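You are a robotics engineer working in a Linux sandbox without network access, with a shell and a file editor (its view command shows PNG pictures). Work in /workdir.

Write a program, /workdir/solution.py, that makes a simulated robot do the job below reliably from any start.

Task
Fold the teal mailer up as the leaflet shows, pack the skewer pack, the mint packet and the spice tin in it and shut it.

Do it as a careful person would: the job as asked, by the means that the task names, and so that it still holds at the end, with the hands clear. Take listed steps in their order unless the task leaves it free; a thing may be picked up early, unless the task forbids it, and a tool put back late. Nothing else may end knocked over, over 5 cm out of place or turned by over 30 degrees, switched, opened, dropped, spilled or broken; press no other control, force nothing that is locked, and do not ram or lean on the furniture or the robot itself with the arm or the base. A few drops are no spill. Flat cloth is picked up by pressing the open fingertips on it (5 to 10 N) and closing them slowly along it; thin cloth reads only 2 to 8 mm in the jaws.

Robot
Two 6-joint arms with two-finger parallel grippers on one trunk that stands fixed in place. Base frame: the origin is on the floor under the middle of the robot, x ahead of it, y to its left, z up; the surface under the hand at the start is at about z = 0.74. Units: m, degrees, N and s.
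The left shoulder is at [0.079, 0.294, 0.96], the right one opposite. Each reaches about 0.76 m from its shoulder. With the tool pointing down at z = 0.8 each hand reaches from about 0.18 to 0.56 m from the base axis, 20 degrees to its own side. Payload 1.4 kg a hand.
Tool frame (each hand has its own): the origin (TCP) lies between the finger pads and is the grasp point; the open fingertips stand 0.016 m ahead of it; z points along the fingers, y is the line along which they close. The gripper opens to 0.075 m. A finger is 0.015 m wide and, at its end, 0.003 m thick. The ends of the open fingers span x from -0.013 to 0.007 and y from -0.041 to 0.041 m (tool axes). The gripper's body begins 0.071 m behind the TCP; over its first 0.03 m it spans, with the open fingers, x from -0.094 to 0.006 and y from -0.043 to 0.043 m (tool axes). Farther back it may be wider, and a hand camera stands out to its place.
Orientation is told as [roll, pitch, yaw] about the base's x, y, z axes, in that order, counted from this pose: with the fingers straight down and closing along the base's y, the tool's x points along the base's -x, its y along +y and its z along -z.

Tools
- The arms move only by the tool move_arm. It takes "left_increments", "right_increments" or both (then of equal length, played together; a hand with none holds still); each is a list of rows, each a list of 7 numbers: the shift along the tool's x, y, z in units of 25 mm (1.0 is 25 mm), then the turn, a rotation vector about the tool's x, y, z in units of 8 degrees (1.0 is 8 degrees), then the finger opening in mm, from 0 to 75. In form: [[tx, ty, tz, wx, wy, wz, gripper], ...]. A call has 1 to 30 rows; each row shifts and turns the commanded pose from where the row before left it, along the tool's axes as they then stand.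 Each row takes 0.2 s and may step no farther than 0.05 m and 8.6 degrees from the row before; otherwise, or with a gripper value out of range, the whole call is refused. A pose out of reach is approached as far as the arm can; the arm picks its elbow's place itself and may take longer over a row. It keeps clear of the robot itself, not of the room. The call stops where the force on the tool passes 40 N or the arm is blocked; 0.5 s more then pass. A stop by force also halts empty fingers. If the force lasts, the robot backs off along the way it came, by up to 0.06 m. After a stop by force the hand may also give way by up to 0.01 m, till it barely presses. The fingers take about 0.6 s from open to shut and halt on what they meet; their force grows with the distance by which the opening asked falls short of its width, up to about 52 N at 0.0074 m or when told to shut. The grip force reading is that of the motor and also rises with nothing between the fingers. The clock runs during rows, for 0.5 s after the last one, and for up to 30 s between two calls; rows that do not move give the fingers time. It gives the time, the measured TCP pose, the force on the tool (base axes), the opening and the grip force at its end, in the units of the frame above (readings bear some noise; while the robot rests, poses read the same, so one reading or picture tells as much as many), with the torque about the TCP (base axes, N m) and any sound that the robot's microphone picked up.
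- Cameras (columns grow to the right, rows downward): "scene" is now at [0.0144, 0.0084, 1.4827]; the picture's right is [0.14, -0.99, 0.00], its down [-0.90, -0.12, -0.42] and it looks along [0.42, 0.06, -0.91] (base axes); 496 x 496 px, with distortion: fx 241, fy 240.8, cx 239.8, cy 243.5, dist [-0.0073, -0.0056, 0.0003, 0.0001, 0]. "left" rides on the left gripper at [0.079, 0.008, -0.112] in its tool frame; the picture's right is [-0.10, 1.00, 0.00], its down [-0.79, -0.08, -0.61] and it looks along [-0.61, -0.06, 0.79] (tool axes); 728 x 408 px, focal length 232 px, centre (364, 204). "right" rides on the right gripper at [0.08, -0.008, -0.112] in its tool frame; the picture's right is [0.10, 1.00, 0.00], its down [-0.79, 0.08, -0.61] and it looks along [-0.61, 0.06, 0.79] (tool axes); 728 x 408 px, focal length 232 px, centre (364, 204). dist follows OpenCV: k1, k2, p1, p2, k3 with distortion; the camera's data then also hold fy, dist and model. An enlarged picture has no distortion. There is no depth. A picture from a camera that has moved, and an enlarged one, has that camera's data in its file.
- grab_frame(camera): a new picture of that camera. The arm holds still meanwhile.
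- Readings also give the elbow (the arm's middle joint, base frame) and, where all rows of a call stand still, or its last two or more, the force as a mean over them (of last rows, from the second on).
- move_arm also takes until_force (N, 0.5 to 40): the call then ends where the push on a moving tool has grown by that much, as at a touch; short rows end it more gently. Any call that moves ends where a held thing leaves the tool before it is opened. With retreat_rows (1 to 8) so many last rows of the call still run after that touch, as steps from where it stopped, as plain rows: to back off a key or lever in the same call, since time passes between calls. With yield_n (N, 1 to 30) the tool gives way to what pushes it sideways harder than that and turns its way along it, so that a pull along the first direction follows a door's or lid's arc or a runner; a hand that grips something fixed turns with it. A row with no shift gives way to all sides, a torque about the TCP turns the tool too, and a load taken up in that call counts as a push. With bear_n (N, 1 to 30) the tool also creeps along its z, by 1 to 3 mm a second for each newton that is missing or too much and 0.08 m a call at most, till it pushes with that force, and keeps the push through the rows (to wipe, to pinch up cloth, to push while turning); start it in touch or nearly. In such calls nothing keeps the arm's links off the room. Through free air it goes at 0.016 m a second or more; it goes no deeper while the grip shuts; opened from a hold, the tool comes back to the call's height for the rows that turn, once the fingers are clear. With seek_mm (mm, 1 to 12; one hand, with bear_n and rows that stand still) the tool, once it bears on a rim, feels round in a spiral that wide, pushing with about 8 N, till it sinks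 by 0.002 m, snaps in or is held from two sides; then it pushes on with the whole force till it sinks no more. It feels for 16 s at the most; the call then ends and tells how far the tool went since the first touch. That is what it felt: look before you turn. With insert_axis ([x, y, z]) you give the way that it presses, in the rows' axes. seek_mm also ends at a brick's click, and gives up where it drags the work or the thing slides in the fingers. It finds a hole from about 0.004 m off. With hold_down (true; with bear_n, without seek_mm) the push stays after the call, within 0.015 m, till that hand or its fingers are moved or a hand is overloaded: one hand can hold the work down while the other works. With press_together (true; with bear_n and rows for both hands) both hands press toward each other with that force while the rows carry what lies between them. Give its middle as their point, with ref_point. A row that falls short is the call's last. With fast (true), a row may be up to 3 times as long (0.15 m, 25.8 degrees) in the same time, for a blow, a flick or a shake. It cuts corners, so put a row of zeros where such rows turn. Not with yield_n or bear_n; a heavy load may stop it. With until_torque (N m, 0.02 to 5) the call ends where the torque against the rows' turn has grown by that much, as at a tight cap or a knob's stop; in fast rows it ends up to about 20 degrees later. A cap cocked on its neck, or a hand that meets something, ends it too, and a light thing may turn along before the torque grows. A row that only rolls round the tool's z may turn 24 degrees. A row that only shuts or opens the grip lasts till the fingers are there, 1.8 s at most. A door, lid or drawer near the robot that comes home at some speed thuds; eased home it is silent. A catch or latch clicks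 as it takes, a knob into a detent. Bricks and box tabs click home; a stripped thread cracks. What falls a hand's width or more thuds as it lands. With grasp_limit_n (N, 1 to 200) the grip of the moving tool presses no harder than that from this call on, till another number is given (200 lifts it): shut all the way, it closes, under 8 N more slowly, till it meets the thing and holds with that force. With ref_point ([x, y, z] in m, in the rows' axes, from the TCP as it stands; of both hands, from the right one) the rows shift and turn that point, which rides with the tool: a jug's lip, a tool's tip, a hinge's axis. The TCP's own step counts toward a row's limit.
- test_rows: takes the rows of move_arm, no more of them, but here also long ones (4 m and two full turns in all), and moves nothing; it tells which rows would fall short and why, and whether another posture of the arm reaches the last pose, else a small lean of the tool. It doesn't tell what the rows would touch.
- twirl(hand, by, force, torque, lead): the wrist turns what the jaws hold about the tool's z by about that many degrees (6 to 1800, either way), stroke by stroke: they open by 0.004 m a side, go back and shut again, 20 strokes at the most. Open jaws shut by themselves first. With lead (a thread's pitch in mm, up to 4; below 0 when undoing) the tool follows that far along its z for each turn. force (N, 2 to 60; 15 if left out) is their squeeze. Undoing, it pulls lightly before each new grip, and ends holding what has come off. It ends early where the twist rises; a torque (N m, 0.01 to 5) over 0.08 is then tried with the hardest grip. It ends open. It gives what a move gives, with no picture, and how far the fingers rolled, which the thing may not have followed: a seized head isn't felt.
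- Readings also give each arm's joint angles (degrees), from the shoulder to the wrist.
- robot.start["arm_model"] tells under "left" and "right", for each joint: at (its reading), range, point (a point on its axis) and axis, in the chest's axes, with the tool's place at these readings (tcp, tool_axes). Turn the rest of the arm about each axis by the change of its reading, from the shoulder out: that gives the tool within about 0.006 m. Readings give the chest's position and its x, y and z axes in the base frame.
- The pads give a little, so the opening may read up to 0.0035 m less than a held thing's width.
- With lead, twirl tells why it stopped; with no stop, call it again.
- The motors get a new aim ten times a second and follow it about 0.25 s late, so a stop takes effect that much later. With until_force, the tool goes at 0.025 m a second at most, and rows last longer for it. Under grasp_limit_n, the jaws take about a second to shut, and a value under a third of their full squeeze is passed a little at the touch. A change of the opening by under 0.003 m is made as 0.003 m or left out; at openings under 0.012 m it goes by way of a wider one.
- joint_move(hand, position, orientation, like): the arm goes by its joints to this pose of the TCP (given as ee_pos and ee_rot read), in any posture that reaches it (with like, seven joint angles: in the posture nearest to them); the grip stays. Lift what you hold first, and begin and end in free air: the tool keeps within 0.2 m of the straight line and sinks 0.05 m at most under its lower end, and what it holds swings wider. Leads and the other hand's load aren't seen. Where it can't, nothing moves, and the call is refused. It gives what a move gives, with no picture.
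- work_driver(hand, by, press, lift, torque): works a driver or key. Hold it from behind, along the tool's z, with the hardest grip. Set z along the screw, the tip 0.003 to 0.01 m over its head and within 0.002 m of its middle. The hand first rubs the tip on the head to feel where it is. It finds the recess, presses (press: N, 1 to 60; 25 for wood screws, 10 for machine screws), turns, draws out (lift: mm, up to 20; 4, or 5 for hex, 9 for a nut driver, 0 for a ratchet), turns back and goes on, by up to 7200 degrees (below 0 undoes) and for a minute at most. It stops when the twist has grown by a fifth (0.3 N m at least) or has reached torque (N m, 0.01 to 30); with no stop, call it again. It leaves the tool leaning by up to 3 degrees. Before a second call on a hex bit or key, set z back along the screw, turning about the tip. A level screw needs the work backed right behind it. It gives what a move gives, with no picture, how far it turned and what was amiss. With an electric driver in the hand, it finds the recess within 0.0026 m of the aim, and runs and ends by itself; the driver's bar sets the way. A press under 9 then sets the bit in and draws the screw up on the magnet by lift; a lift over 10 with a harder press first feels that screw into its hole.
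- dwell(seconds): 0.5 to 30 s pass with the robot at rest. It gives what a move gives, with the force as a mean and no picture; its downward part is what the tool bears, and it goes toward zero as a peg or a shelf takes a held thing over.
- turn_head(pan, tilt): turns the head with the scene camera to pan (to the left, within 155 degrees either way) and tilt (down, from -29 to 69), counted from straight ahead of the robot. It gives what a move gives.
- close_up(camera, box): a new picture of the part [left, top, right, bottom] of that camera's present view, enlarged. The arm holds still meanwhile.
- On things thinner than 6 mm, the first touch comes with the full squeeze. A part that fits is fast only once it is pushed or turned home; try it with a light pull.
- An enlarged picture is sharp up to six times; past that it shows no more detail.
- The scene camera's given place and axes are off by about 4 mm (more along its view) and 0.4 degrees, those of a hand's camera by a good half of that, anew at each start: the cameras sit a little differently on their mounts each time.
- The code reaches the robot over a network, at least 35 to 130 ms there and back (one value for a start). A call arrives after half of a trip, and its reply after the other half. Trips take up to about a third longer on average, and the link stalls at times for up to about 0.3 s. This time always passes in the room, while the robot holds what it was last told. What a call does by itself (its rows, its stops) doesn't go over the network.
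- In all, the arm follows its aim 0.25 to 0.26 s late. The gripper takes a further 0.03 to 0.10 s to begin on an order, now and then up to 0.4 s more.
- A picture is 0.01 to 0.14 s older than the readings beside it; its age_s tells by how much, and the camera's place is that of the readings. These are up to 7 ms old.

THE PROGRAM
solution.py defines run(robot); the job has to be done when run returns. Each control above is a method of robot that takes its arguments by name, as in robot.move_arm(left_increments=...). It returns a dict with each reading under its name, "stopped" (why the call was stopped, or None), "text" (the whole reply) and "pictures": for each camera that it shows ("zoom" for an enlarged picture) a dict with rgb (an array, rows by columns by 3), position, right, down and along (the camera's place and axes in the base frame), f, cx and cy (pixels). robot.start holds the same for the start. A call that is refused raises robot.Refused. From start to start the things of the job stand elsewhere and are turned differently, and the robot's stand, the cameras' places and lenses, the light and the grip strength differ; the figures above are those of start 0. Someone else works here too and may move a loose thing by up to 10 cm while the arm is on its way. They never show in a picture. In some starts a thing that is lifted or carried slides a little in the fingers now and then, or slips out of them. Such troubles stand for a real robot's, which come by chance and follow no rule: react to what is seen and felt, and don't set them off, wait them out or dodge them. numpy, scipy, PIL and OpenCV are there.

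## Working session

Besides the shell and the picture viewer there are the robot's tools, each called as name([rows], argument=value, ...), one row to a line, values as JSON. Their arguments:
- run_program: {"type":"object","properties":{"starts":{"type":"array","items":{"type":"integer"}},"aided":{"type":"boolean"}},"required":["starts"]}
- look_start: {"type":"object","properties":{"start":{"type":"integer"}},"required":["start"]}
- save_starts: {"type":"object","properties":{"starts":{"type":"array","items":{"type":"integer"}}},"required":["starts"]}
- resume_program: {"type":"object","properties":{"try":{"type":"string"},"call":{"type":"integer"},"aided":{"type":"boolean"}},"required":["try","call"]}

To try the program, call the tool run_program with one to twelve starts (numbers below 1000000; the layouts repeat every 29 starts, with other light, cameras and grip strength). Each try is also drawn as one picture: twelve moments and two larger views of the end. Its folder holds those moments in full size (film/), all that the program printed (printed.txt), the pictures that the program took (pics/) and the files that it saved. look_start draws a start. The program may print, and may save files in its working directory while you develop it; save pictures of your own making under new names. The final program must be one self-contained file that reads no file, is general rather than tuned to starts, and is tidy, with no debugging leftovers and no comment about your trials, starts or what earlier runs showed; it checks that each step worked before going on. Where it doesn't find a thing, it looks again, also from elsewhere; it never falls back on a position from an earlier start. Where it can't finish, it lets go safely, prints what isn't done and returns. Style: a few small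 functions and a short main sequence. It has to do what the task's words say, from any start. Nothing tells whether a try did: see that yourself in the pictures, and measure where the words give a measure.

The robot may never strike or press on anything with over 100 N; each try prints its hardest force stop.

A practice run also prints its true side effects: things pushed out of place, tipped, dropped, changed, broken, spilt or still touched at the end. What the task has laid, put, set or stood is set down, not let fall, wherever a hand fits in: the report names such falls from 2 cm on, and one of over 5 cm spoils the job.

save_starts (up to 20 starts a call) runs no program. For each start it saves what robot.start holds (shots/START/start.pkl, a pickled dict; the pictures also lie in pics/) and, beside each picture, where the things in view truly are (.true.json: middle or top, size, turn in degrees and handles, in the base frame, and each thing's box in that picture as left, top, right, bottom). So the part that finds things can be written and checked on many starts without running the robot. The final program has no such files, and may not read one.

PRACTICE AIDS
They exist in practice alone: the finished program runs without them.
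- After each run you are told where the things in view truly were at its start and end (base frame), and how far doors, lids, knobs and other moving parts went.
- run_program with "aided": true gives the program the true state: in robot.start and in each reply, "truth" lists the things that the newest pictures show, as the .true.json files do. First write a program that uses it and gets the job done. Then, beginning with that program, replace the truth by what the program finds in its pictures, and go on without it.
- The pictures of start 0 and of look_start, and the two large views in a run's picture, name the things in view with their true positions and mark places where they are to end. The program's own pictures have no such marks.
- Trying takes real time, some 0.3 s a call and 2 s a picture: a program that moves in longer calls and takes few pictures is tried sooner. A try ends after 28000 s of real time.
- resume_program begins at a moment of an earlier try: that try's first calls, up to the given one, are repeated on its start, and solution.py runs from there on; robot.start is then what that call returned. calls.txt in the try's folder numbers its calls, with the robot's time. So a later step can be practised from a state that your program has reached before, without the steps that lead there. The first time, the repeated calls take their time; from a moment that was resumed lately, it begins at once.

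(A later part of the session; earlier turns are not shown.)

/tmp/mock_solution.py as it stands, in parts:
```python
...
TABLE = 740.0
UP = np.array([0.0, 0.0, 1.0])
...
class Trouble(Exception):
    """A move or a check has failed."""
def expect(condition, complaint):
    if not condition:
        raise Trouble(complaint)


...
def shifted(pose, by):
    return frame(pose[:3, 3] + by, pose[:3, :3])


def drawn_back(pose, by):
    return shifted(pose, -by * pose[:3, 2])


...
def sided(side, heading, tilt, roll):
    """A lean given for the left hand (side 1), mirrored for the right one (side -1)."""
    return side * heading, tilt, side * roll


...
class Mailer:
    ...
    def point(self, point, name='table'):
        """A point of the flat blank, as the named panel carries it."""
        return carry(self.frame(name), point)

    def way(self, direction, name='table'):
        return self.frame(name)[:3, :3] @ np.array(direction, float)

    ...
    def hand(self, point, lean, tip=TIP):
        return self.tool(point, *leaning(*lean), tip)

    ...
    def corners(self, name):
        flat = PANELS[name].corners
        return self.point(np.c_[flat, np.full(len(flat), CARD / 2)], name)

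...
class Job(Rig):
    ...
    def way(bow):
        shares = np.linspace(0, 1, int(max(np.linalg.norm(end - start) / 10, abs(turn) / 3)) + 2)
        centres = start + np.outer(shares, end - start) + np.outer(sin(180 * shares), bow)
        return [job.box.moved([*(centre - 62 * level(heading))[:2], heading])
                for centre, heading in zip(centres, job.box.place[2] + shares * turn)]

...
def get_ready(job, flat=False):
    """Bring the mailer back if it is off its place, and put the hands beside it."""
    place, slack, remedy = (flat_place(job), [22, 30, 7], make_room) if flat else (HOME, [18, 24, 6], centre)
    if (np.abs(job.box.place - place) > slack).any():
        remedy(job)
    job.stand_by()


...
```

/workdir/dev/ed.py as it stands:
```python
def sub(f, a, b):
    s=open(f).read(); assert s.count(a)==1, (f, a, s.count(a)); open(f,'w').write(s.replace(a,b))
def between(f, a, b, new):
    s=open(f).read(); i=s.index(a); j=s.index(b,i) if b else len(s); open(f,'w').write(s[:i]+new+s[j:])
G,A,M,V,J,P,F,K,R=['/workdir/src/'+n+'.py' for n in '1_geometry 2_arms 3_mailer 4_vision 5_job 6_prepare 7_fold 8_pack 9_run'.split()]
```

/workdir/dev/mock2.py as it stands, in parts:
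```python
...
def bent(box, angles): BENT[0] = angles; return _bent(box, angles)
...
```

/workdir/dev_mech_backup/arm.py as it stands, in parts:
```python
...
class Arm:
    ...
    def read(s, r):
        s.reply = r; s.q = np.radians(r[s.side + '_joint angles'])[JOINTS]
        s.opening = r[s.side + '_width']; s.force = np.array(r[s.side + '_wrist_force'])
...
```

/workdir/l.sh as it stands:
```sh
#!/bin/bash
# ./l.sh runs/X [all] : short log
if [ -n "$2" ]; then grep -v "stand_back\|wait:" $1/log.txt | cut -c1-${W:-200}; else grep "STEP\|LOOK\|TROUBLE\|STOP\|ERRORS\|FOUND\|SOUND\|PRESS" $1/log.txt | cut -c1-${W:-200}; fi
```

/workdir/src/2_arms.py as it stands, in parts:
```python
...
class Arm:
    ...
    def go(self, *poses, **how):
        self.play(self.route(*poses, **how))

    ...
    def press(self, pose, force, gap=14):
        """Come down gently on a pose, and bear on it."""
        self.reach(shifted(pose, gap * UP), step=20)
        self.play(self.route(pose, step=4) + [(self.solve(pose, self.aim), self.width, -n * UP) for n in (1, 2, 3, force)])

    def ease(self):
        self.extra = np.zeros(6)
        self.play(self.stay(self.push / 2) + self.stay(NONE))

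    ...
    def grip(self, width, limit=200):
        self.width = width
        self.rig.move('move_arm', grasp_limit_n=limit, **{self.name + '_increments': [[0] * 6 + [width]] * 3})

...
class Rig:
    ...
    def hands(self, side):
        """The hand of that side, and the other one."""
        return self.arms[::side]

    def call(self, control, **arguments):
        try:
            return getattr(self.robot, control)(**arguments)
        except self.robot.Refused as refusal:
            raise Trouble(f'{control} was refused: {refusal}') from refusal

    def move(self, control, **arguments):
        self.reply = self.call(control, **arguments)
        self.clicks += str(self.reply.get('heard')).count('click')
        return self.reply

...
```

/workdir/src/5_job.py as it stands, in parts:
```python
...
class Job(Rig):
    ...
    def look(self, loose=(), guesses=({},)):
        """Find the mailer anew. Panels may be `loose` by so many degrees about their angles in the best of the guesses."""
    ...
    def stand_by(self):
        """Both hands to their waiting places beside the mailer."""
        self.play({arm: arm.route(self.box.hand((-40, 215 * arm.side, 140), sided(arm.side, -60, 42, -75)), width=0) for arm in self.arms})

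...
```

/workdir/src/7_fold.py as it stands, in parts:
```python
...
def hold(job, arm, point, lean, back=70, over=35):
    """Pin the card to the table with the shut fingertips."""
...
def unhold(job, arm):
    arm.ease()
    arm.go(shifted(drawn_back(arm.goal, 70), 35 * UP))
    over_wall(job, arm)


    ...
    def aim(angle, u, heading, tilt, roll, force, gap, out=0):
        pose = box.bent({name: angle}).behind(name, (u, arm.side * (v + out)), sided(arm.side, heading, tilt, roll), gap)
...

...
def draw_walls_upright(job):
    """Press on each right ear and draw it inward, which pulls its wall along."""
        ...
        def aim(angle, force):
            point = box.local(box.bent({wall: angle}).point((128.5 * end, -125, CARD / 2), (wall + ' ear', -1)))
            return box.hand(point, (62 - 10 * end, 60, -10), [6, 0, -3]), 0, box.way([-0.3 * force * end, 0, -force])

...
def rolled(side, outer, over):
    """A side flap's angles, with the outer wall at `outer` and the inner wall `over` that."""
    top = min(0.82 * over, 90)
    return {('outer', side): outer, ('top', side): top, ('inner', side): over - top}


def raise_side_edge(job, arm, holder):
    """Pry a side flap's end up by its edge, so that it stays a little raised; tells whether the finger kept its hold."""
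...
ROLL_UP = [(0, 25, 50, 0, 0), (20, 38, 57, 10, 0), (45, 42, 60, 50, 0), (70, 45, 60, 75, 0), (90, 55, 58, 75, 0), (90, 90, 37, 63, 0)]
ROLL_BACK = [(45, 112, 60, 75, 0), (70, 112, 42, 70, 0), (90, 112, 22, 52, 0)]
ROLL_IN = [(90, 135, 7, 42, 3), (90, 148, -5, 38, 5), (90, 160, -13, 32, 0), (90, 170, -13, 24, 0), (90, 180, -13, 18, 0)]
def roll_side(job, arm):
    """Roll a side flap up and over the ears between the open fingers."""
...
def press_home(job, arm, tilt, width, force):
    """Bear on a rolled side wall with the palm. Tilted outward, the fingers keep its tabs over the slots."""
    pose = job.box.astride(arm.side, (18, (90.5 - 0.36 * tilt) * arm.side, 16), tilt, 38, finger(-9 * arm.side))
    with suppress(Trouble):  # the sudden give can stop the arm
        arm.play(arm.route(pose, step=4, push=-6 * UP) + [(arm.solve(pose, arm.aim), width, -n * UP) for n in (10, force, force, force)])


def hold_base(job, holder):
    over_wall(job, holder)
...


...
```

```bash
cd /workdir; cat src/7_fold.py
```

```text
# ---------------------------------------------------------------- folding
# The card springs back by about a third, so each crease is bent well past its angle and held for a while.

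PRY_AT = -70


def hold(job, arm, point, lean, back=70, over=35):
    """Pin the card to the table with the shut fingertips."""
    box = job.box
    pose = box.hand((*point, 5), lean)
    arm.go(shifted(drawn_back(pose, back), over * UP), width=0)
    arm.press(pose, 16)
    expect(np.linalg.norm(job.look().place - box.place) < 20, 'the mailer has moved')
    return job.box


def over_wall(job, arm):
    arm.go(job.box.hand((-10, 110 * arm.side, 135), sided(arm.side, -60, 30, 33)), width=0)


def unhold(job, arm):
    arm.ease()
    arm.go(shifted(drawn_back(arm.goal, 70), 35 * UP))
    over_wall(job, arm)


def raise_front_edge(job):
    """Pry the front half up by its edge while the back wall is held down; it stays a little raised."""
    (left, right), box, pad = job.arms, job.box, finger(15)

    def outside(u, height):
        return box.hand((u, PRY_AT, height), (0, 8, -90), pad)

    def edge(angle, tilt, deep, inward, up):
        pose = box.hand((61.5 - 193 * cos(angle), PRY_AT, floor + 193 * sin(angle)), (0, tilt, -90), pad - deep * UP)
        return pose, 30, box.way([inward * cos(angle) + up * sin(angle), inward / 8, up * cos(angle) - inward * sin(angle)])

    right.go(outside(-146, 60), width=30)
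    right.press(outside(-141, 2), 3)
    floor, down = max(box.local(carry(right.pose, pad))[2], -4), left.push
    right.go(edge(0, 8, 0, 0, 0)[0], push=box.way([2, 0, -2]), step=3)
    job.play({right: right.stay(edge(0, 8, 0, 9, -2)[2]), left: left.stay(down - box.way([2.5, 0, 0]))})
    right.follow([(0, 8, 0, 9, -1), (1.5, 8, 0, 9, 1.5), (4, 10, 0, 9, 2), (15, 22, 1, 9, 2), (30, 30, 4, 8, 2), (48, 30, 8, 6, 2)],
                 edge, [1, 2, 2, 9, 1.2], burst=10)
    job.wait(6)
    left.play(left.stay(down))
    right.follow([(48, 30, 8, 3, 0), (14, 20, 8, 0, 0)], edge, [4, 4, 2, 9, 1.2])
    right.go(shifted(right.goal, box.way([-20, 0, 0])), shifted(right.goal, box.way([-20, -20, 30])), step=25)
    expect(job.guess({'base': 5, 'back': 5}, [(10, 10)]).angles['base'] > 6, 'the front edge has not risen')


def fold_front_wall(job):
    left, right = job.arms
    get_ready(job, flat=True)
    job.box = job.box.bent({'base': max(job.box.angles['base'], job.box.angles['back'])})
    hold(job, left, (108, 0), (-80, 44, -40))
    if job.box.point((-131.5, 0, 0), 'front')[2] < TABLE + 22:
        raise_front_edge(job)
    box = job.box

    def grip(angle, down):
        return box.bent({'base': 0, 'back': 0, 'front': angle}).pinching('front', (-107, -50), 47), 0, -down * UP

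    pinch, (u, _, height) = grip(62, 0)[0], box.local(box.point((-131.5, 0, 0), 'front'))
    low = np.clip(height - 26, 9, 45)

    def under(ahead, height):
        return tool(box.point((u + ahead, -50, height)), pinch[:3, 2], pinch[:3, 0], finger(-37.5 * np.sign(pinch[2, 1])))

    right.go(under(-12, low + 60), width=75)
    right.reach(under(-6, low + 11), step=15)
    right.go(under(0, low), under(16, low), step=4)
    route = right.route(pinch, step=5, turn=6)
    right.play([(joints, width, push) for (joints, _, push), width in zip(route, np.linspace(75, 0, len(route) + 1)[1:])])
    right.pinch('front wall', -3 * UP)
    left.ease()
    left.go(shifted(left.goal, box.way([0, 30, 60])), shifted(left.goal, box.way([-30, 200, 120])))
    right.follow([(62, 3), (100, 6), (155, 6)], grip, 5, burst=6)
    job.wait(9)
    right.follow([(155, 6), (100, 4)], grip, 6)
    right.let_go()
    right.lift(70)


def check_front_wall(job):
    box = job.guess({'front': 22, 'base': 4, 'back': 4}, [(80, 12, 12), (35, 12, 12), (0, 12, 12), (0, 0, 0)])
    expect(box.angles['front'] > 72, 'the front wall does not stand')


def fold_back_wall(job):
    """Swing the lid over by its left wing, the back wall with it."""
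    (left, right), wing = job.arms, ('wing', 1)
    get_ready(job, flat=True)
    left.go(job.box.hand((170, 230, 160), (-62, 60, -80)), width=40)
    job.box = job.box.bent({'base': 0})
    box = hold(job, right, (8, -18), (63, 22, -30), 0, 145)
    start = box.angles['back']

    def grip(back, lid, bend, heading, ahead=0, up=0):
        return box.bent({'back': back, 'lid': lid, wing: bend}).pinching(wing, (192, 120), heading), 0, box.way([ahead, 0, up])

    def under(ahead, v, up):
        axes = grip(start, 0, 30, -72)[0][:3, :3]
        point = box.point((61.5 + 130 * cos(start) + ahead, v, max(9, 130 * sin(start) - 16) + up))
        return tool(point, axes[:, 2], axes[:, 0], finger(-20 * np.sign(axes[2, 1])))

    rising = [(13, 2, 30, -73, 0, 2), (35, 3, 27, -82, -1, 2), (60, 3, 26, -92, -1.5, 2), (80, 0, 18, -102, -2, 0)]
    first = (start + 2, *(np.interp(start + 2, np.array(rising)[:, 0], column) for column in np.array(rising).T[1:]))
    upright, over = (86, 0, 16, -102, -2, -9), (158, -14, 0, -100, 0, -10)
    if start < 22:
        left.reach(under(-10, 172, 20), step=20)
        left.go(under(-9, 165, 0), step=4)
        left.go(under(2, 122, 0), step=8)
    else:
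        left.reach(drawn_back(grip(*first)[0], 70), drawn_back(grip(*first)[0], 10), step=15)
    left.go(grip(*first)[0], width=14, step=5)
    left.pinch('wing')
    left.follow([first, *(key for key in rising if key[0] > start + 10), upright], grip, [4, 4, 4, 4, 2, 3], burst=15)
    right.lift()
    right.go(box.hand((-20, -230, 150), (63, 35, -30)), box.hand((90, -220, 110), (80, 55, -30)))
    left.follow([upright, (110, 0, 12, -104, -4, -10), (135, -8, 4, -104, -3, -10), over], grip, 4, burst=4, gain=0.4)
    left.insist(6, gain=0.4, rows=4)
    left.follow([over, (120, -8, 8, -102, -1, -5), (98, -5, 16, -100, 0, -3)], grip, 6)
    left.let_go()


def check_back_wall(job):
    loose = {'back': 10, 'base': 3, 'lid': 4, ('wing', 1): 8, **both('back ear', 5)}
    box = job.guess(loose, [(84, 0, 0, 12, -10, -10), *((back, 0, 0, 12, 0, 0) for back in (60, 38, 14)), (12, 12, 0, 0, 0, 0)])
    expect(box.angles['back'] > 72, 'the back wall does not stand')


def push_flap(job, arm, name, v, keys):
    """Fold an ear or a wing in by pushing on its outer face. Keys: its angle, the fingertip's u, the lean, the force."""
    box = job.box

    def aim(angle, u, heading, tilt, roll, force, gap, out=0):
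        pose = box.bent({name: angle}).behind(name, (u, arm.side * (v + out)), sided(arm.side, heading, tilt, roll), gap)
        return pose, 0, force * box.bent({name: angle - 12}).way(UP, name)

    keys, upright = [(*keys[0][:5], 0, 24), *((*key, 0) for key in keys)], next(key for key in keys if key[0] == 90)
    arm.go(shifted(aim(*keys[0], 45)[0], 25 * UP), width=0)
    arm.reach(aim(*keys[0])[0])
    arm.follow(keys, aim, [8, 5, 6, 6, 6, 2, 8], burst=6)
    arm.insist()
    job.wait(6)
    arm.follow([keys[-1], (*keys[-2][:5], 0, 0), (*upright[:5], 0, 0), (75, *upright[1:5], 0, 20)], aim, [12, 8, 8, 8, 8, 2, 10])
    arm.go(shifted(arm.goal, box.way([0, 60 * arm.side, 20])), step=25)
    job.box = box.bent({name: 90})


# An ear is pushed low at first and upward, or its wall tips in and jams it on the base.
EARS = {'back ear': [(-10, 80, -72, 52, -90, 1), (45, 91, -65, 52, -100, 1), (90, 93, -58, 52, -108, 1),
                     (130, 93, -46, 47, -120, 1), (163, 93, -40, 48, -120, 0)],
        'front ear': [(0, -75, -84, 52, -80, 1), (50, -91, -70, 55, -90, 1), (90, -93, -70, 55, -98, 1),
                      (130, -93, -78, 57, -100, 1), (163, -93, -85, 62, -90, 0)]}


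def fold_ears(job, side):
    arm, holder = job.hands(side)
    get_ready(job)
    over_wall(job, holder)
    job.box = hold(job, holder, (12, -13 * side), sided(side, 60, 27, -33)).bent({'front': 76, 'back': 74})
    for ear, keys in EARS.items():
        if job.box.angles[ear, side] < 80:
            push_flap(job, arm, (ear, side), 145, keys)
    unhold(job, holder)
    job.stand_by()


def check_ears(job, side):
    box = job.look({'front': 12, 'back': 12, **{(ear, side): 50 for ear in EARS}})
    expect(min(box.angles[ear, side] for ear in EARS) > 78, 'an ear has not stayed in')


def draw_walls_upright(job):
    """Press on each right ear and draw it inward, which pulls its wall along."""
    arm, box = job.right, job.box
    arm.go(box.hand((-30, -150, 110), (72, 57, 0)), width=0)
    for wall, end in (('front', -1), ('back', 1)):
        def aim(angle, force):
            point = box.local(box.bent({wall: angle}).point((128.5 * end, -125, CARD / 2), (wall + ' ear', -1)))
            return box.hand(point, (62 - 10 * end, 60, -10), [6, 0, -3]), 0, box.way([-0.3 * force * end, 0, -force])

        start = aim(box.angles[wall], 0)[0]
        arm.go(shifted(start, 25 * UP), step=25)
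        arm.press(start, 4, 12)
        arm.follow([(box.angles[wall], 5), (90, 5)], aim, 3)
        arm.lift(30)
    arm.go(box.hand((0, -170, 130), (65, 57, 0)))


def square_up(job):
    get_ready(job)
    draw_walls_upright(job)
    job.stand_by()


def check_square(job):
    box = job.guess({'front': 12, 'back': 12}, [(82, 82)])
    expect(min(box.angles['front'], box.angles['back']) > 77, 'the walls lean out')


def rolled(side, outer, over):
    """A side flap's angles, with the outer wall at `outer` and the inner wall `over` that."""
    top = min(0.82 * over, 90)
    return {('outer', side): outer, ('top', side): top, ('inner', side): over - top}


def raise_side_edge(job, arm, holder):
    """Pry a side flap's end up by its edge, so that it stays a little raised; tells whether the finger kept its hold."""
    box, side, down = job.box, arm.side, holder.push
    inward, pad = box.way([0, -side, 0]), finger(20 * side)

    def edge(angle, force, up, out=0):
        point = (0, side * (176 + 73 * cos(angle) + out), floor + 73 * sin(angle))
        along, across = cos(0.85 * angle), sin(0.85 * angle)
        push = (force * along + up * across) * inward + (up * along - force * across) * UP
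        return box.astride(side, point, 8 + angle / 8, angle ** 2 / 235, pad), 40, push

    floor = 2
    arm.go(shifted(edge(0, 0, 0, 13)[0], 88 * UP), width=40)
    arm.press(edge(0, 0, 0, 10)[0], 3)
    floor = box.local(carry(arm.pose, pad))[2]
    arm.go(edge(0, 0, 0)[0], push=2 * inward - 4 * UP, step=3)
    job.play({arm: arm.stay(8.5 * inward - 3 * UP), holder: holder.stay(down - 2.5 * inward)})
    arm.follow([(0, 8.5, -1), (4, 8.5, 1), (30, 8, 1), (68, 6, 1)], edge, [3.5, 9, 9], burst=4)
    job.wait(2)
    held = (carry(arm.pose, pad) - carry(arm.goal, pad)) @ inward < 10
    holder.play(holder.stay(down))
    arm.follow([(68, 3, 0), (35, 0, 0)], edge, 8)
    arm.go(shifted(arm.goal, -40 * inward), step=25)
    return held


# A side flap's two angles, the hand's tilt, the opening and the downward force. The force slides the fingers deep, and
# the outward tilt lets the inner wall rise as its tabs ride over the base.
ROLL_UP = [(0, 25, 50, 0, 0), (20, 38, 57, 10, 0), (45, 42, 60, 50, 0), (70, 45, 60, 75, 0), (90, 55, 58, 75, 0), (90, 90, 37, 63, 0)]
ROLL_BACK = [(45, 112, 60, 75, 0), (70, 112, 42, 70, 0), (90, 112, 22, 52, 0)]
ROLL_IN = [(90, 135, 7, 42, 3), (90, 148, -5, 38, 5), (90, 160, -13, 32, 0), (90, 170, -13, 24, 0), (90, 180, -13, 18, 0)]


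def roll_side(job, arm):
    """Roll a side flap up and over the ears between the open fingers."""
    box, side = job.box, arm.side

    def aim(outer, over, tilt, width, down):
        point = box.local(box.bent(rolled(side, outer, over)).point((18, 223 * side, 0), ('inner', side)))
        return box.astride(side, point, tilt, 38, finger(-side * width / 2)), width, -down * UP

    keys = ROLL_BACK if box.angles['top', side] + box.angles['inner', side] > 85 else ROLL_UP
    keys = [key for key in keys if key[0] > box.angles['outer', side] - 15] + ROLL_IN
    (start, width, _), out = aim(*keys[0]), box.way([0, 40 * side, 0])
    start = shifted(start, (8 if keys[0][0] else -4) * UP)
    arm.go(shifted(start, out + 25 * UP), width=width, step=25, turn=6)
    arm.reach(shifted(start, out))
    arm.go(start, step=10)
    arm.glide(keys, aim)


def press_home(job, arm, tilt, width, force):
    """Bear on a rolled side wall with the palm. Tilted outward, the fingers keep its tabs over the slots."""
    pose = job.box.astride(arm.side, (18, (90.5 - 0.36 * tilt) * arm.side, 16), tilt, 38, finger(-9 * arm.side))
    with suppress(Trouble):  # the sudden give can stop the arm
        arm.play(arm.route(pose, step=4, push=-6 * UP) + [(arm.solve(pose, arm.aim), width, -n * UP) for n in (10, force, force, force)])


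def hold_base(job, holder):
    over_wall(job, holder)
    return hold(job, holder, (7, 34 * holder.side), sided(holder.side, -66, 35, 20))


def fold_side_wall(job, side):
    arm, holder = job.hands(side)
    get_ready(job)
    if hold_base(job, holder).point((0, 249 * side, 0), ('inner', side))[2] < TABLE + 18:
        expect(raise_side_edge(job, arm, holder), 'the finger has slipped off the side flap')
        job.box = job.box.bent(rolled(side, 1, 25))
    roll_side(job, arm)
    job.box, job.clicks = job.box.bent({**rolled(side, 90, 180), ('front ear', side): 90, ('back ear', side): 90}), 0
    press_home(job, arm, -11, 18, 14)
    if job.clicks < 2 and holder is job.right:  # leaning walls lift the ears, and these prop the side wall
        unhold(job, holder)
        draw_walls_upright(job)
        job.box = job.box.bent({'front': 88, 'back': 88})
    for how in ((-11, 18, 18), (-11, 14, 18), (-6, 18, 20)):
        if job.clicks < 2:
            press_home(job, arm, *how)
    press_home(job, arm, 2, 18, 14)
    arm.ease()
    if job.clicks < 2 and not holder.push.any():  # a loose flap would wedge between the fingers and lift the mailer
        hold_base(job, holder)
    arm.grip(36)
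    arm.go(shifted(arm.goal, 75 * UP), job.box.hand((-40, 215 * side, 140), sided(side, -60, 42, -75)), step=25)
    if holder.push.any():
        unhold(job, holder)
    job.stand_by()


def check_side_wall(job, side):
    states = [(90, 180), (50, 113), (50, 60), (50, 25), (25, 25), (1, 25), (0, 0)]
    box = job.guess({**dict.fromkeys(rolled(side, 0, 0), 10), 'front': 4, 'back': 4}, [rolled(side, *state).values() for state in states])
    expect(box.angles['outer', side] > 83 and box.angles['top', side] + box.angles['inner', side] > 160, 'a side wall has not locked')
```

```bash
cd /workdir; for s in 0 3 6 8 13 14 16 22 24 25; do echo "== $s"; ./l.sh runs/084_start$s all | sed -n '/STEP 9/,/STEP 11/p' | grep "press_home\|STEP 10\|TROUBLE" | sed 's/press_home:[0-9]*<fold_side_wall://; s/STOP.*//; s/ e[-0-9,]* / /' | cut -c1-110; done
```

```text
== 0
  567 1365 L p25,100,27 w20 F-3,1,21 |
  594 1372 L p23,100,16 w19 F2,0,18 | lI=108
  596 1372 L p28,86,16 w14 F1,0,0 | front=86 lT=81 lI=98 x=428 y=-7 SOUND click, click 
  597 relax:375<press_home:1349 |
  598 relax:375<press_home:1349 |
  599 1372 L p20,92,14 w14 F4,0,7 | front=88 lT=83 x=420 yaw=-1
  601 1373 L p11,98,13 w18 F2,-3,10 | x=407 y=6 base=5
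609 STEP 10 lock the right wall
  722 1365 R p22,-96,28 w20 F-6,-2,22 |
  724 1372 R p22,-97,23 w20 F-4,-2,22 |
  726 1372 R p26,-95,26 w11 F-1,-3,4 | rFE=90 rBE=90 rT=76 rI=104 x=433 y=0  
  727 relax:375<press_home:1349 | rT=79 rI=100
  728 relax:375<press_home:1349 |
  729 relax:379<press_home:1349 L p4,41,4 w0 F0,2,18 |
  731 1372 R p13,-97,12 w15 F-3,-2,18 | rT=86 rI=95 SOUND click, click
  733 1373 R p15,-93,12 w18 F4,5,8 | rI=93
== 3
  621 1365 L p14,102,12 w17 F-2,1,20 | lT=64 lI=116
  648 1372 L p12,103,9 w19 F-1,-1,22 |
  650 1372 L p12,102,9 w16 F-1,0,22 |
  652 1372 L p10,101,8 w18 F7,-4,15 | lT=77 lI=102 x=437 yaw=0 base=3
  654 1373 L p12,100,11 w18 F4,-3,9 | lT=80 lI=100 x=435 base=8
674 STEP 10 lock the right wall
  748 1365 R p18,-101,15 w18 F0,0,19 | rI=109
  750 1372 R p15,-101,14 w18 F1,0,19 |
  752 1372 R p16,-101,14 w16 F-1,-1,22 | rT=71
  754 1372 R p12,-98,11 w18 F4,3,14 | back=87 lT=73 rT=85 rI=94 SOUND click, click
  756 1373 R p15,-96,15 w18 F5,5,10 |
== 6
  682 1365 L p15,98,13 w18 F2,-2,17 | lT=76 lI=104
  711 1373 L p13,99,12 w18 F4,-1,11 | lI=96 base=10
719 STEP 10 lock the right wall
  794 1365 R p17,-97,12 w18 F-2,-1,17 | rT=88 rI=92
  796 1372 R p15,-97,11 w18 F-2,0,21 | rT=91 rI=89
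  798 1372 R p15,-96,11 w12 F-6,-7,23 | rT=93
  800 1372 R p16,-97,11 w18 F4,3,14 | rI=86
  801 1373 R p15,-94,13 w18 F6,4,10 |
== 8
  737 1365 L p18,102,15 w18 F-2,0,3 | front=88 back=88 lT=81 lI=98 SOUND click, click 
  738 relax:375<press_home:1349 |
  739 relax:375<press_home:1349 |
  740 relax:379<press_home:1349 R p4,-37,3 w0 F-4,-4,18 |
  741 1365 L p14,102,13 w18 F-2,4,14 |
  743 1373 L p11,96,14 w18 F4,-4,8 |
756 STEP 10 lock the right wall
  826 1365 R p20,-96,23 w20 F-5,0,21 |
  828 1372 R p19,-98,17 w20 F-1,0,22 |
  830 1372 R p24,-93,20 w11 F0,-3,4 | rFE=90 rBE=90 rI=109 x=439 y=3  
  831 relax:375<press_home:1349 | rT=77 rI=102
  832 relax:375<press_home:1349 |
  833 relax:379<press_home:1349 L p5,40,3 w0 F-5,4,16 |
  834 1372 R p13,-96,11 w15 F-4,-4,19 | rT=81 rI=99 SOUND click, click
  836 1373 R p16,-92,15 w14 F-2,0,1 | rI=97  
  837 relax:375<press_home:1349 |
  838 relax:375<press_home:1349 |
  839 relax:379<press_home:1349 L p5,39,3 w0 F2,2,20 |
  840 1373 R p13,-93,12 w17 F6,6,6 |
== 13
  637 1365 L p18,99,14 w18 F0,-1,17 | lT=78 lI=102
  662 1373 L p15,102,13 w17 F6,-2,9 | lT=84 lI=96 y=4 base=10
670 STEP 10 lock the right wall
  746 1365 R p18,-100,14 w18 F1,3,18 | rT=69 rI=111
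  747 1372 R p15,-102,11 w18 F0,1,20 | rT=76 rI=104
  749 1372 R p15,-100,11 w16 F-3,0,22 |
  751 1372 R p13,-97,10 w18 F4,5,16 | rT=80 rI=99 SOUND click, click
  753 1373 R p16,-94,13 w17 F3,6,10 |
== 14
  832 1365 L p17,102,13 w17 F1,-3,17 | front=86 back=85 lFE=90 lBE=90 lT=80 lI=100 SOUND click, click
  834 1373 L p12,97,13 w17 F5,-4,8 | front=88 back=88
847 STEP 10 lock the right wall
  922 1365 R p24,-98,18 w18 F-1,0,4 | rFE=90 rBE=90 rT=87 rI=92 SOUND click, click 
  923 relax:375<press_home:1349 |
  924 relax:375<press_home:1349 |
  925 relax:379<press_home:1349 L p3,34,2 w0 F-3,4,15 |
  926 1365 R p20,-97,15 w18 F-3,-4,18 |
  928 1373 R p17,-93,16 w18 F5,5,8 | rT=90 rI=90
== 16
  730 1365 L p16,99,13 w19 F2,-2,16 | lFE=91 lBE=91 lI=109
  757 1372 L p15,100,12 w18 F2,-3,18 |
  760 1372 L p20,85,14 w14 F0,1,1 | lT=79 lI=101 x=434 y=-9  
  760 relax:375<press_home:1349 |
  761 relax:375<press_home:1349 |
  763 1372 L p11,89,12 w14 F6,-1,9 | lT=81 lI=99 x=427 yaw=-2 SOUND click, click
  765 1373 L p3,103,11 w18 F3,-2,10 | back=88 x=416 y=4 base=9
773 STEP 10 lock the right wall
  844 1365 R p21,-99,31 w19 F-6,-2,24 |
  846 1372 R p20,-100,26 w20 F-5,-3,25 |
  848 1372 R p19,-101,15 w16 F-2,-2,20 | rFE=90 rBE=90 rT=85 rI=96 SOUND click, click
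  850 1373 R p11,-97,11 w18 F5,3,9 | rI=94
== 22
  719 1365 L p22,99,24 w20 F-5,2,20 |
  748 1372 L p21,99,16 w19 F-1,1,20 |
  749 1372 L p21,99,16 w15 F-2,1,20 | lFE=90 lBE=90 lT=74 lI=106
  751 1372 L p13,97,13 w18 F5,-4,14 | back=85 lT=80 lI=99 x=428 y=-5 yaw=-3 SOUND click, click
  753 1373 L p13,97,16 w18 F4,-4,10 | front=87 back=88 x=423 base=4
762 STEP 10 lock the right wall
  831 1365 R p23,-98,33 w19 F-8,-2,25 |
  833 1372 R p21,-99,28 w19 F-6,-1,26 |
  835 1372 R p21,-100,18 w15 F-1,0,21 | rFE=90 rBE=90 rT=84 rI=96 SOUND click, click
  836 1373 R p20,-96,16 w13 F-2,0,1 |   
  837 relax:375<press_home:1349 |
  838 relax:375<press_home:1349 |
  839 relax:379<press_home:1349 L p7,34,5 w0 F-6,4,19 |
  841 1373 R p14,-96,14 w17 F7,6,8 |
== 24
  867 1365 L p14,102,14 w18 F2,-3,16 | front=88 back=88 lT=80 lI=100 SOUND click, click
  869 1373 L p11,96,15 w18 F6,-5,7 |
882 STEP 10 lock the right wall
  956 1365 R p20,-97,28 w20 F-5,-1,24 |
  957 1372 R p17,-99,24 w20 F-3,1,24 |
  960 1372 R p24,-96,25 w11 F-1,-4,4 | rFE=90 rBE=90 rT=82 rI=98 x=433 SOUND click, click 
  960 relax:375<press_home:1349 | y=-10
  962 relax:375<press_home:1349 |
  963 relax:379<press_home:1349 L p6,38,4 w0 F-5,4,18 |
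  964 1372 R p10,-96,9 w15 F-2,-3,18 | rT=85 rI=95
  966 1373 R p5,-97,9 w17 F5,4,9 |
== 25
  710 1365 L p19,101,14 w16 F1,0,15 | lBE=90 lT=80 lI=100 SOUND click, click
  712 1373 L p13,95,14 w19 F6,-4,8 | back=88
725 STEP 10 lock the right wall
  802 1365 R p15,-101,12 w18 F2,2,16 | rT=89 rI=92
  804 1372 R p13,-102,10 w18 F-1,1,18 | rT=91 rI=90
  806 1372 R p13,-100,10 w15 F-2,-1,20 |
  808 1372 R p10,-97,10 w18 F4,2,13 | rI=87
  810 1373 R p11,-95,12 w18 F5,7,8 |
```

```bash
cd /workdir; for s in 0 3 6 8 13 14 16 22 24 25; do echo "== $s $(./l.sh runs/084_start$s all | grep 'SOUND\|STEP 1[017]' | sed -E 's/^ *([0-9]+) ([a-zA-Z_]+)[: ]([0-9]+)[^ ]* .*(SOUND [a-z, ]*).*/\1 \2 \4/; s/STEP ([0-9]+).*/STEP\1/' | tr '\n' ';')"; done; ./l.sh runs/084_start3 all | sed -n '/STEP 9/,/STEP 11/p' | sed -n '/roll\|glide/,$p' | grep -v "reach:263" | cut -c1-140 | head -60
```

```text
== 0 596 press_home SOUND click, click ;609 STEP10;731 press_home SOUND click, click;745 STEP11;1024 STEP17;
== 3 674 STEP10;754 press_home SOUND click, click;768 STEP11;1014 STEP17;
== 6 685 over_wall SOUND click, click;719 STEP10;792 follow SOUND click, click;814 STEP11;1276 STEP17;
== 8 737 press_home SOUND click, click ;756 STEP10;834 press_home SOUND click, click;853 STEP11;1102 STEP17;
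== 13 638 ease SOUND click, click;670 STEP10;751 press_home SOUND click, click;766 STEP11;1016 STEP17;
== 14 832 press_home SOUND click, click;847 STEP10;922 press_home SOUND click, click ;941 STEP11;1309 STEP17;
== 16 763 press_home SOUND click, click;773 STEP10;848 press_home SOUND click, click;863 STEP11;1194 STEP17;
== 22 751 press_home SOUND click, click;762 STEP10;835 press_home SOUND click, click;854 STEP11;1368 STEP17;
== 24 867 press_home SOUND click, click;882 STEP10;960 press_home SOUND click, click ;979 STEP11;1448 STEP17;
== 25 710 press_home SOUND click, click;725 STEP10;799 relax SOUND click, click;823 STEP11;1512 STEP17;
  590 roll_side:1339<fold_side_wall:1363 L p13,259,36 e-5,0,-6 w0 F1,0,4 |
  591 reach:253<roll_side:1340 L p14,258,13 e-5,-1,-4 w0 F-4,-1,5 |
  595 roll_side:1341<fold_side_wall:1363 L p14,220,12 e-4,1,-5 w0 F1,3,4 | lO=3 lT=29 lI=5
  597 follow:310<glide:316 L p21,206,62 e3,6,-1 w9 F5,3,-6 | lO=19 lT=33 lI=7
  599 follow:310<glide:316 L p19,175,77 e0,4,-3 w50 F2,3,4 | lO=43 lT=38 lI=9
  601 follow:310<glide:316 L p17,130,77 e-2,3,-4 w75 F-4,3,6 | lO=71 lT=36
  603 follow:310<glide:316 L p17,88,68 e-3,3,-4 w75 F-5,5,7 | lFE=95 lBE=95 lO=91 lT=44
  605 follow:310<glide:316 L p27,78,69 e8,-1,12 w62 F-1,3,-4 | lFE=104 lBE=103 lT=64 lI=12
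  607 follow:310<glide:316 L p27,81,43 e9,-5,1 w42 F-5,4,4 | lFE=95 lBE=95 lT=72 lI=61
  609 follow:310<glide:316 L p11,88,24 e-7,-4,-16 w36 F-4,4,3 | lFE=89 lBE=89 lO=89 lI=86
  611 follow:310<glide:316 L p11,96,25 e-8,0,-13 w32 F-7,6,1 | lT=70 lI=98
  613 follow:310<glide:316 L p12,101,25 e-6,2,-9 w24 F-1,-3,3 | lFE=92 lBE=92 lI=106
  614 follow:310<glide:316 L p13,103,26 e-5,0,-7 w21 F-1,-1,1 | lFE=90 lBE=90 lI=110  STOP stopped in row 2 (left hand): the held thing left
  615 relax:375<follow:310 |
  616 relax:375<follow:310 | lT=68
  617 relax:379<follow:310 R p5,-34,4 e-2,0,-1 w0 F-3,-2,19 | lI=112
  619 follow:310<glide:316 L p14,103,27 e-4,-1,-6 w17 F4,-5,-3 | lT=61 lI=119
  621 press_home:1349<fold_side_wall:1365 L p14,102,12 e-4,-1,-6 w17 F-2,1,20 | lT=64 lI=116
  622 ease:281<unhold:1106 R p10,-33,8 e2,1,3 w0 F-1,-1,6 |
  624 unhold:1107<fold_side_wall:1367 R p-2,-63,110 e7,8,12 w0 F5,3,0 | lid=0 lT=66 lI=114
  625 over_wall:1102<unhold:1108 R p-12,-108,140 e-2,2,5 w0 F-2,0,-3 |
  627 draw_walls_upright:1263<fold_side_wall:1368 R p-33,-154,104 e-3,-4,-6 w0 F0,0,4 |
  628 draw_walls_upright:1270<fold_side_wall:1368 R p-42,-78,92 e-2,1,-1 w0 F3,-2,4 |
  629 reach:253<press:276 R p-41,-79,80 e-1,0,-1 w0 F1,-1,2 |
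  632 press:277<draw_walls_upright:1271 R p-38,-78,70 e1,1,2 w0 F-1,-2,10 | rFE=96
  634 follow:310<draw_walls_upright:1272 R p-34,-74,68 e-3,5,3 w0 F-8,-1,9 | front=86 lT=68 lI=112 rFE=105
  634 ease:281<lift:284 R p-33,-73,69 e-3,5,4 w0 F-3,-1,4 |
  636 lift:285<draw_walls_upright:1273 R p-32,-74,105 e-1,5,10 w0 F-2,1,-3 | rFE=94
  637 draw_walls_upright:1270<fold_side_wall:1368 R p55,-84,92 e-3,-2,0 w0 F-5,-3,4 |
  638 reach:253<press:276 R p56,-85,78 e-1,-2,-1 w0 F0,-2,4 |
  642 press:277<draw_walls_upright:1271 R p58,-81,68 e1,2,1 w0 F0,0,8 |
  643 follow:310<draw_walls_upright:1272 R p52,-82,69 e3,0,4 w0 F7,0,0 | back=85 lT=70 lI=110 rBE=82
  644 ease:281<lift:284 R p52,-81,70 e4,1,6 w0 F4,0,-4 |
  645 lift:285<draw_walls_upright:1273 R p53,-81,102 e4,1,7 w0 F-1,-2,-3 |
  646 draw_walls_upright:1274<fold_side_wall:1368 R p0,-172,132 e0,-2,2 w0 F0,1,-5 |
  648 press_home:1349<fold_side_wall:1372 L p12,103,9 e-6,-1,-9 w19 F-1,-1,22 |
  650 press_home:1349<fold_side_wall:1372 L p12,102,9 e-6,-1,-9 w16 F-1,0,22 |
  652 press_home:1349<fold_side_wall:1372 L p10,101,8 e-8,0,-9 w18 F7,-4,15 | lT=77 lI=102 x=437 yaw=0 base=3
  654 press_home:1349<fold_side_wall:1373 L p12,100,11 e-6,2,-5 w18 F4,-3,9 | lT=80 lI=100 x=435 base=8
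  654 ease:281<fold_side_wall:1374 L p16,99,15 e-2,0,0 w18 F5,-4,-4 | lT=77 lI=103 y=4 yaw=-2 base=0
  656 over_wall:1102<hold_base:1353 R p-14,-103,136 e-4,7,1 w0 F-7,-2,-1 |
  657 hold:1095<hold_base:1354 R p-10,-73,97 e-1,-2,0 w0 F1,0,3 |
  659 reach:253<press:276 R p2,-35,17 e-5,-1,-2 w0 F-6,-5,2 |
  663 press:277<hold:1096 R p4,-36,3 e-3,-2,-2 w0 F0,0,20 |
663 LOOK hold:1097<hold_base:1354 [426.5  -0.2  -1.3] d-8,-4,1 front=87 back=83 lFE=90 lBE=90 lW=11 lO=89 lT=90(76) lI=90(103) rFE=96 rBE=94
  664 grip:293<fold_side_wall:1377 L p17,96,16 e-1,-1,0 w36 F5,-4,-4 |
  667 fold_side_wall:1378 L p-32,222,130 e8,7,-10 w36 F-8,-2,-1 |
  668 ease:281<unhold:1106 R p17,-36,8 e2,0,3 w0 F-1,-1,8 |
  670 unhold:1107<fold_side_wall:1380 R p8,-67,108 e7,8,11 w0 F4,4,0 |
  670 over_wall:1102<unhold:1108 R p-5,-100,145 e5,10,10 w0 F5,4,2 |
  674 stand_by:821<fold_side_wall:1381 L p-38,218,134 e2,3,-6 w0 F-4,-2,-1 R p-38,-215,143 e2,0,3 w0 F6,0,-1 |
674 LOOK check_side_wall:1386 [427.2  -0.3  -1.3] d-7,-4,1 front=87 back=84 lFE=90 lBE=90 lW=11 lO=89 lT=90(76) lI=91(104) rFE=96 rBE=92(82)
674 STEP 10 lock the right wall
  679 stand_by:821<get_ready:1082 L p-39,217,133 e1,2,-7 w0 F-4,-1,1 R p-40,-213,139 e0,2,-1 w0 F-7,2,0 |
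  682 over_wall:1102<hold_base:1353 L p-15,110,124 e-5,0,-11 w0 F-3,1,2 |
  683 hold:1095<hold_base:1354 L p-15,74,87 e-6,4,-11 w0 F2,0,3 |
  685 reach:253<press:276 L p-1,39,9 e-8,5,-10 w0 F-5,4,3 |
  690 press:277<hold:1096 L p2,34,1 e-5,0,-4 w0 F1,1,17 | lT=75
690 LOOK hold:1097<hold_base:1354 [427.3  -0.4  -1.3] d-7,-4,1 front=88 back=83 lFE=90 lBE=90 lW=10 lO=88 lT=90(75) lI=91(104) rFE=96 rBE=84
  692 raise_side_edge:1306<fold_side_wall:1361 R p3,-238,94 e3,4,1 w40 F-8,0,-1 |
```

```bash
cd /workdir; cat c.sh m.sh; python3 - <<'EOF'
exec(open('dev/ed.py').read())
sub(A,"""            return getattr(self.robot, control)(**arguments)
        except self.robot.Refused as refusal:
            raise Trouble(f'{control} was refused: {refusal}') from refusal
""","""            reply = getattr(self.robot, control)(**arguments)
        except self.robot.Refused as refusal:
            raise Trouble(f'{control} was refused: {refusal}') from refusal
        self.clicks += str(reply.get('heard')).count('click')
        return reply
""")
sub(A,"""        self.clicks += str(self.reply.get('heard')).count('click')
""","")
between(F,"    keys = ROLL_BACK if box.angles['top', side]","    start = shifted(start, (8 if","""    if box.angles['outer', side] > 80:
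        keys, out = ROLL_IN[1:], 50 * UP
    else:
        keys = ROLL_BACK if box.angles['top', side] + box.angles['inner', side] > 85 else ROLL_UP
        keys, out = [key for key in keys if key[0] > box.angles['outer', side] - 15] + ROLL_IN, box.way([0, 40 * side, 0])
    start, width, _ = aim(*keys[0])
""")
between(F,"def fold_side_wall(job, side):","def check_side_wall",'''PRESSES = [(-11, 18, 14), (-11, 18, 18), (-11, 14, 18), (-6, 18, 20), (-2, 18, 22), (-8, 15, 23), (2, 18, 22)]


def lock_side(job, arm, holder):
    """Press a rolled side wall in various ways until both its tabs have clicked home, then level its top."""
    for number, how in enumerate(PRESSES):
        if job.clicks >= 2:
            break
        if number == 1 and holder is job.right:  # leaning walls lift the ears, and these prop the side wall
            unhold(job, holder)
            draw_walls_upright(job)
            job.box = job.box.bent({'front': 88, 'back': 87})
            hold_base(job, holder)
        press_home(job, arm, *how)
    press_home(job, arm, 2, 18, 14)


def fold_side_wall(job, side):
    arm, holder = job.hands(side)
    get_ready(job)
    if hold_base(job, holder).corners(('inner', side))[:, 2].max() < TABLE + 18:
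        expect(raise_side_edge(job, arm, holder), 'the finger has slipped off the side flap')
        job.box = job.box.bent(rolled(side, 1, 25))
    roll_side(job, arm)
    job.box = job.box.bent({**rolled(side, 90, 180), ('front ear', side): 90, ('back ear', side): 90})
    lock_side(job, arm, holder)
    arm.ease()
    arm.grip(36)
    arm.go(shifted(arm.goal, 75 * UP), job.box.hand((-40, 215 * side, 140), sided(side, -60, 42, -75)), step=25)
    unhold(job, holder)
    job.stand_by()


''')
sub(F,"""> 160, 'a side wall has not locked')""","""> 160, 'a side wall does not stand')
    expect(job.clicks >= 2, 'the tabs of a side wall have not clicked home')
    job.clicks = 0""")
EOF
grep -n "SOUND\|heard" dev/mock2.py
```

```text
#!/bin/bash
# [CK=runs/X/ck_N.pkl] [STOP=n] ./c.sh [extra.py] : build solution.py with the dev hooks
cd /workdir; cat src/*.py dev/hooks.py "$@" > solution.py
[ -n "$STOP" ] && echo "STOP = $STOP" >> solution.py
if [ -n "$CK" ]; then python3 - <<P
import pickle,os,zlib,base64
raw=open('$CK','rb').read(); open('solution.py','a').write(f"CK = '{base64.b64encode(zlib.compress(raw)).decode()}'\n")
t=pickle.loads(raw)['t']; d=os.path.dirname('$CK')
L=[l.split() for l in open(d+'/calls.txt')]; print('RESUME',os.path.basename(d),[(l[0],l[3][:9]) for l in L if l[0].isdigit() and abs(float(l[1])-t)<0.06])
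P
fi
python3 -m py_compile solution.py
#!/bin/bash
# [PLACE='[420,0,0]'] [ONLY=1] ./m.sh [start] : dry run of src on the mock
cd /workdir; cat src/*.py > /tmp/mock_solution.py; python3 dev/mock2.py "$@" 2>&1 | tail -${T:-40} | cut -c1-200
78:        s.t += 0.6 + 0.2 * max(len(kw.get(h + '_increments', [])) for h in ('left', 'right')); s.r['time_s'] = round(s.t, 1); s.r['heard'] = os.environ.get('SOUND','click, click')
```

```bash
cd /workdir; python3 - <<'EOF'
exec(open('dev/ed.py').read())
between(F,"def hold(job, arm, point","def over_wall",'''def pin(job, arm, point, lean, back=70, over=35):
    """Pin the card to the table with the shut fingertips."""
    pose = job.box.hand((*point, 5), lean)
    arm.go(shifted(drawn_back(pose, back), over * UP), width=0)
    arm.press(pose, 16)


def look_again(job):
    """See that the mailer has stayed where it was while a hand came to pin it."""
    before = job.box.place
    expect(np.linalg.norm(job.look().place - before) < 20, 'the mailer has moved')
    return job.box


''')
sub(F,"    hold(job, left, (108, 0), (-80, 44, -40))\n    if job.box.point(","    pin(job, left, (108, 0), (-80, 44, -40))\n    if look_again(job).point(")
sub(F,"    box = hold(job, right, (8, -18), (63, 22, -30), 0, 145)\n","    pin(job, right, (8, -18), (63, 22, -30), 0, 145)\n    box = look_again(job)\n")
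sub(F,"    job.box = hold(job, holder, (12, -13 * side), sided(side, 60, 27, -33)).bent(","    pin(job, holder, (12, -13 * side), sided(side, 60, 27, -33))\n    job.box = look_again(job).bent(")
sub(F,"    return hold(job, holder, (7, 34","    pin(job, holder, (7, 34")
sub(F,"    if hold_base(job, holder).corners(","    hold_base(job, holder)\n    if look_again(job).corners(")
s=open(F).read().replace('hold_base','pin_base').replace('unhold','unpin'); open(F,'w').write(s)
EOF
grep -n "hold" src/*.py | grep -v holder; sed -n 1,200p dev/mock2.py | grep -n "hold\|STEPS\|STATE" 
```

```text
src/2_arms.py:241:        holding = {arm: arm.stay() for arm in self.arms if arm not in stopped and arm.push.any()}
src/2_arms.py:248:        if holding:
src/2_arms.py:249:            self.play(holding)
src/7_fold.py:219:    """Pry a side flap's end up by its edge, so that it stays a little raised; tells whether the finger kept its hold."""
src/8_pack.py:6:    """The pose that holds a flat thing by its long sides, canted about its length."""
src/9_run.py:34:    """Let go of whatever the hands touch and take them away, last the one that holds the mailer down."""
93:        if kind.startswith('hit') and 'finger' in what and not os.environ.get('ALL') and not k.startswith(('stand_', 'over_wall', 'unhold', 'check_')): continue
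94:        G.setdefault((k.split(':')[0], kind, what.split('[')[0] if kind == 'leaned' else ' '.join(what.split()[:2])), []).append((d, k.split(':')[1].split('<')[0] + ('<' + k.split('<')[1] if k.split(':')[0] in ('hold', 'push_flap') else ''), what))
```

```bash
cd /workdir; ./m.sh 0 | grep -v "body 90"; echo; SOUND='' PLACE='[430,0,0]' STEPS='[9,10]' STATE=1 ./m.sh 0 | grep -v "body 90"
```

```text
0 edge 204 at [425.   0.   0.] skew>[ 340. -400.] mint>[385. 415.] spic>[280. 490.] s3/380/362
The mailer is folded, packed and shut.
fold_front_wall ELBOW 18 right at 1165,1166,1167
fold_front_wall TRUNK CMD 15 right at 1166,1167
fold_front_wall leaned 11 right[ 16.  81.  44.  85.  27. -56.] at 1173,1175
pin hit front 0 right body 80 at 1102
push_flap arms 14 cam-body at 1240<fold_ears:1263,1241<fold_ears:1263
draw_walls_upright hit ('wing', -1) 1 right body 0 at 1285,1286
glide arms 10 l3-l3 at 316
mock ok 850 s

0 edge 204 at [430.   0.   0.]
TROUBLE the tabs of a side wall have not clicked home
Not done: lock the left wall, lock the right wall
glide arms 11 l3-l3 at 316
press_home arms 19 l3-l3 at 1365
over_wall hit ('front ear', 1) 3 left finger 90 at 1113
over_wall hit ('outer', 1) 0 left finger 90 at 1113
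over_wall hit ('top', 1) 0 left finger 90 at 1113
draw_walls_upright hit ('wing', -1) 1 right body 0 at 1285,1286
over_wall hit ('wing', 1) 1 left finger 12 at 1113
pin hit tuck 3 right l3 0 at 1102
pin ARMS CMD 12 l3-body at 1102
press_home hit tuck 3 right l3 0 at 1365
fold_side_wall hit tuck 3 right l3 0 at 1400,1402
unpin hit tuck 3 right l3 0 at 1117
mock ok 115 s
```

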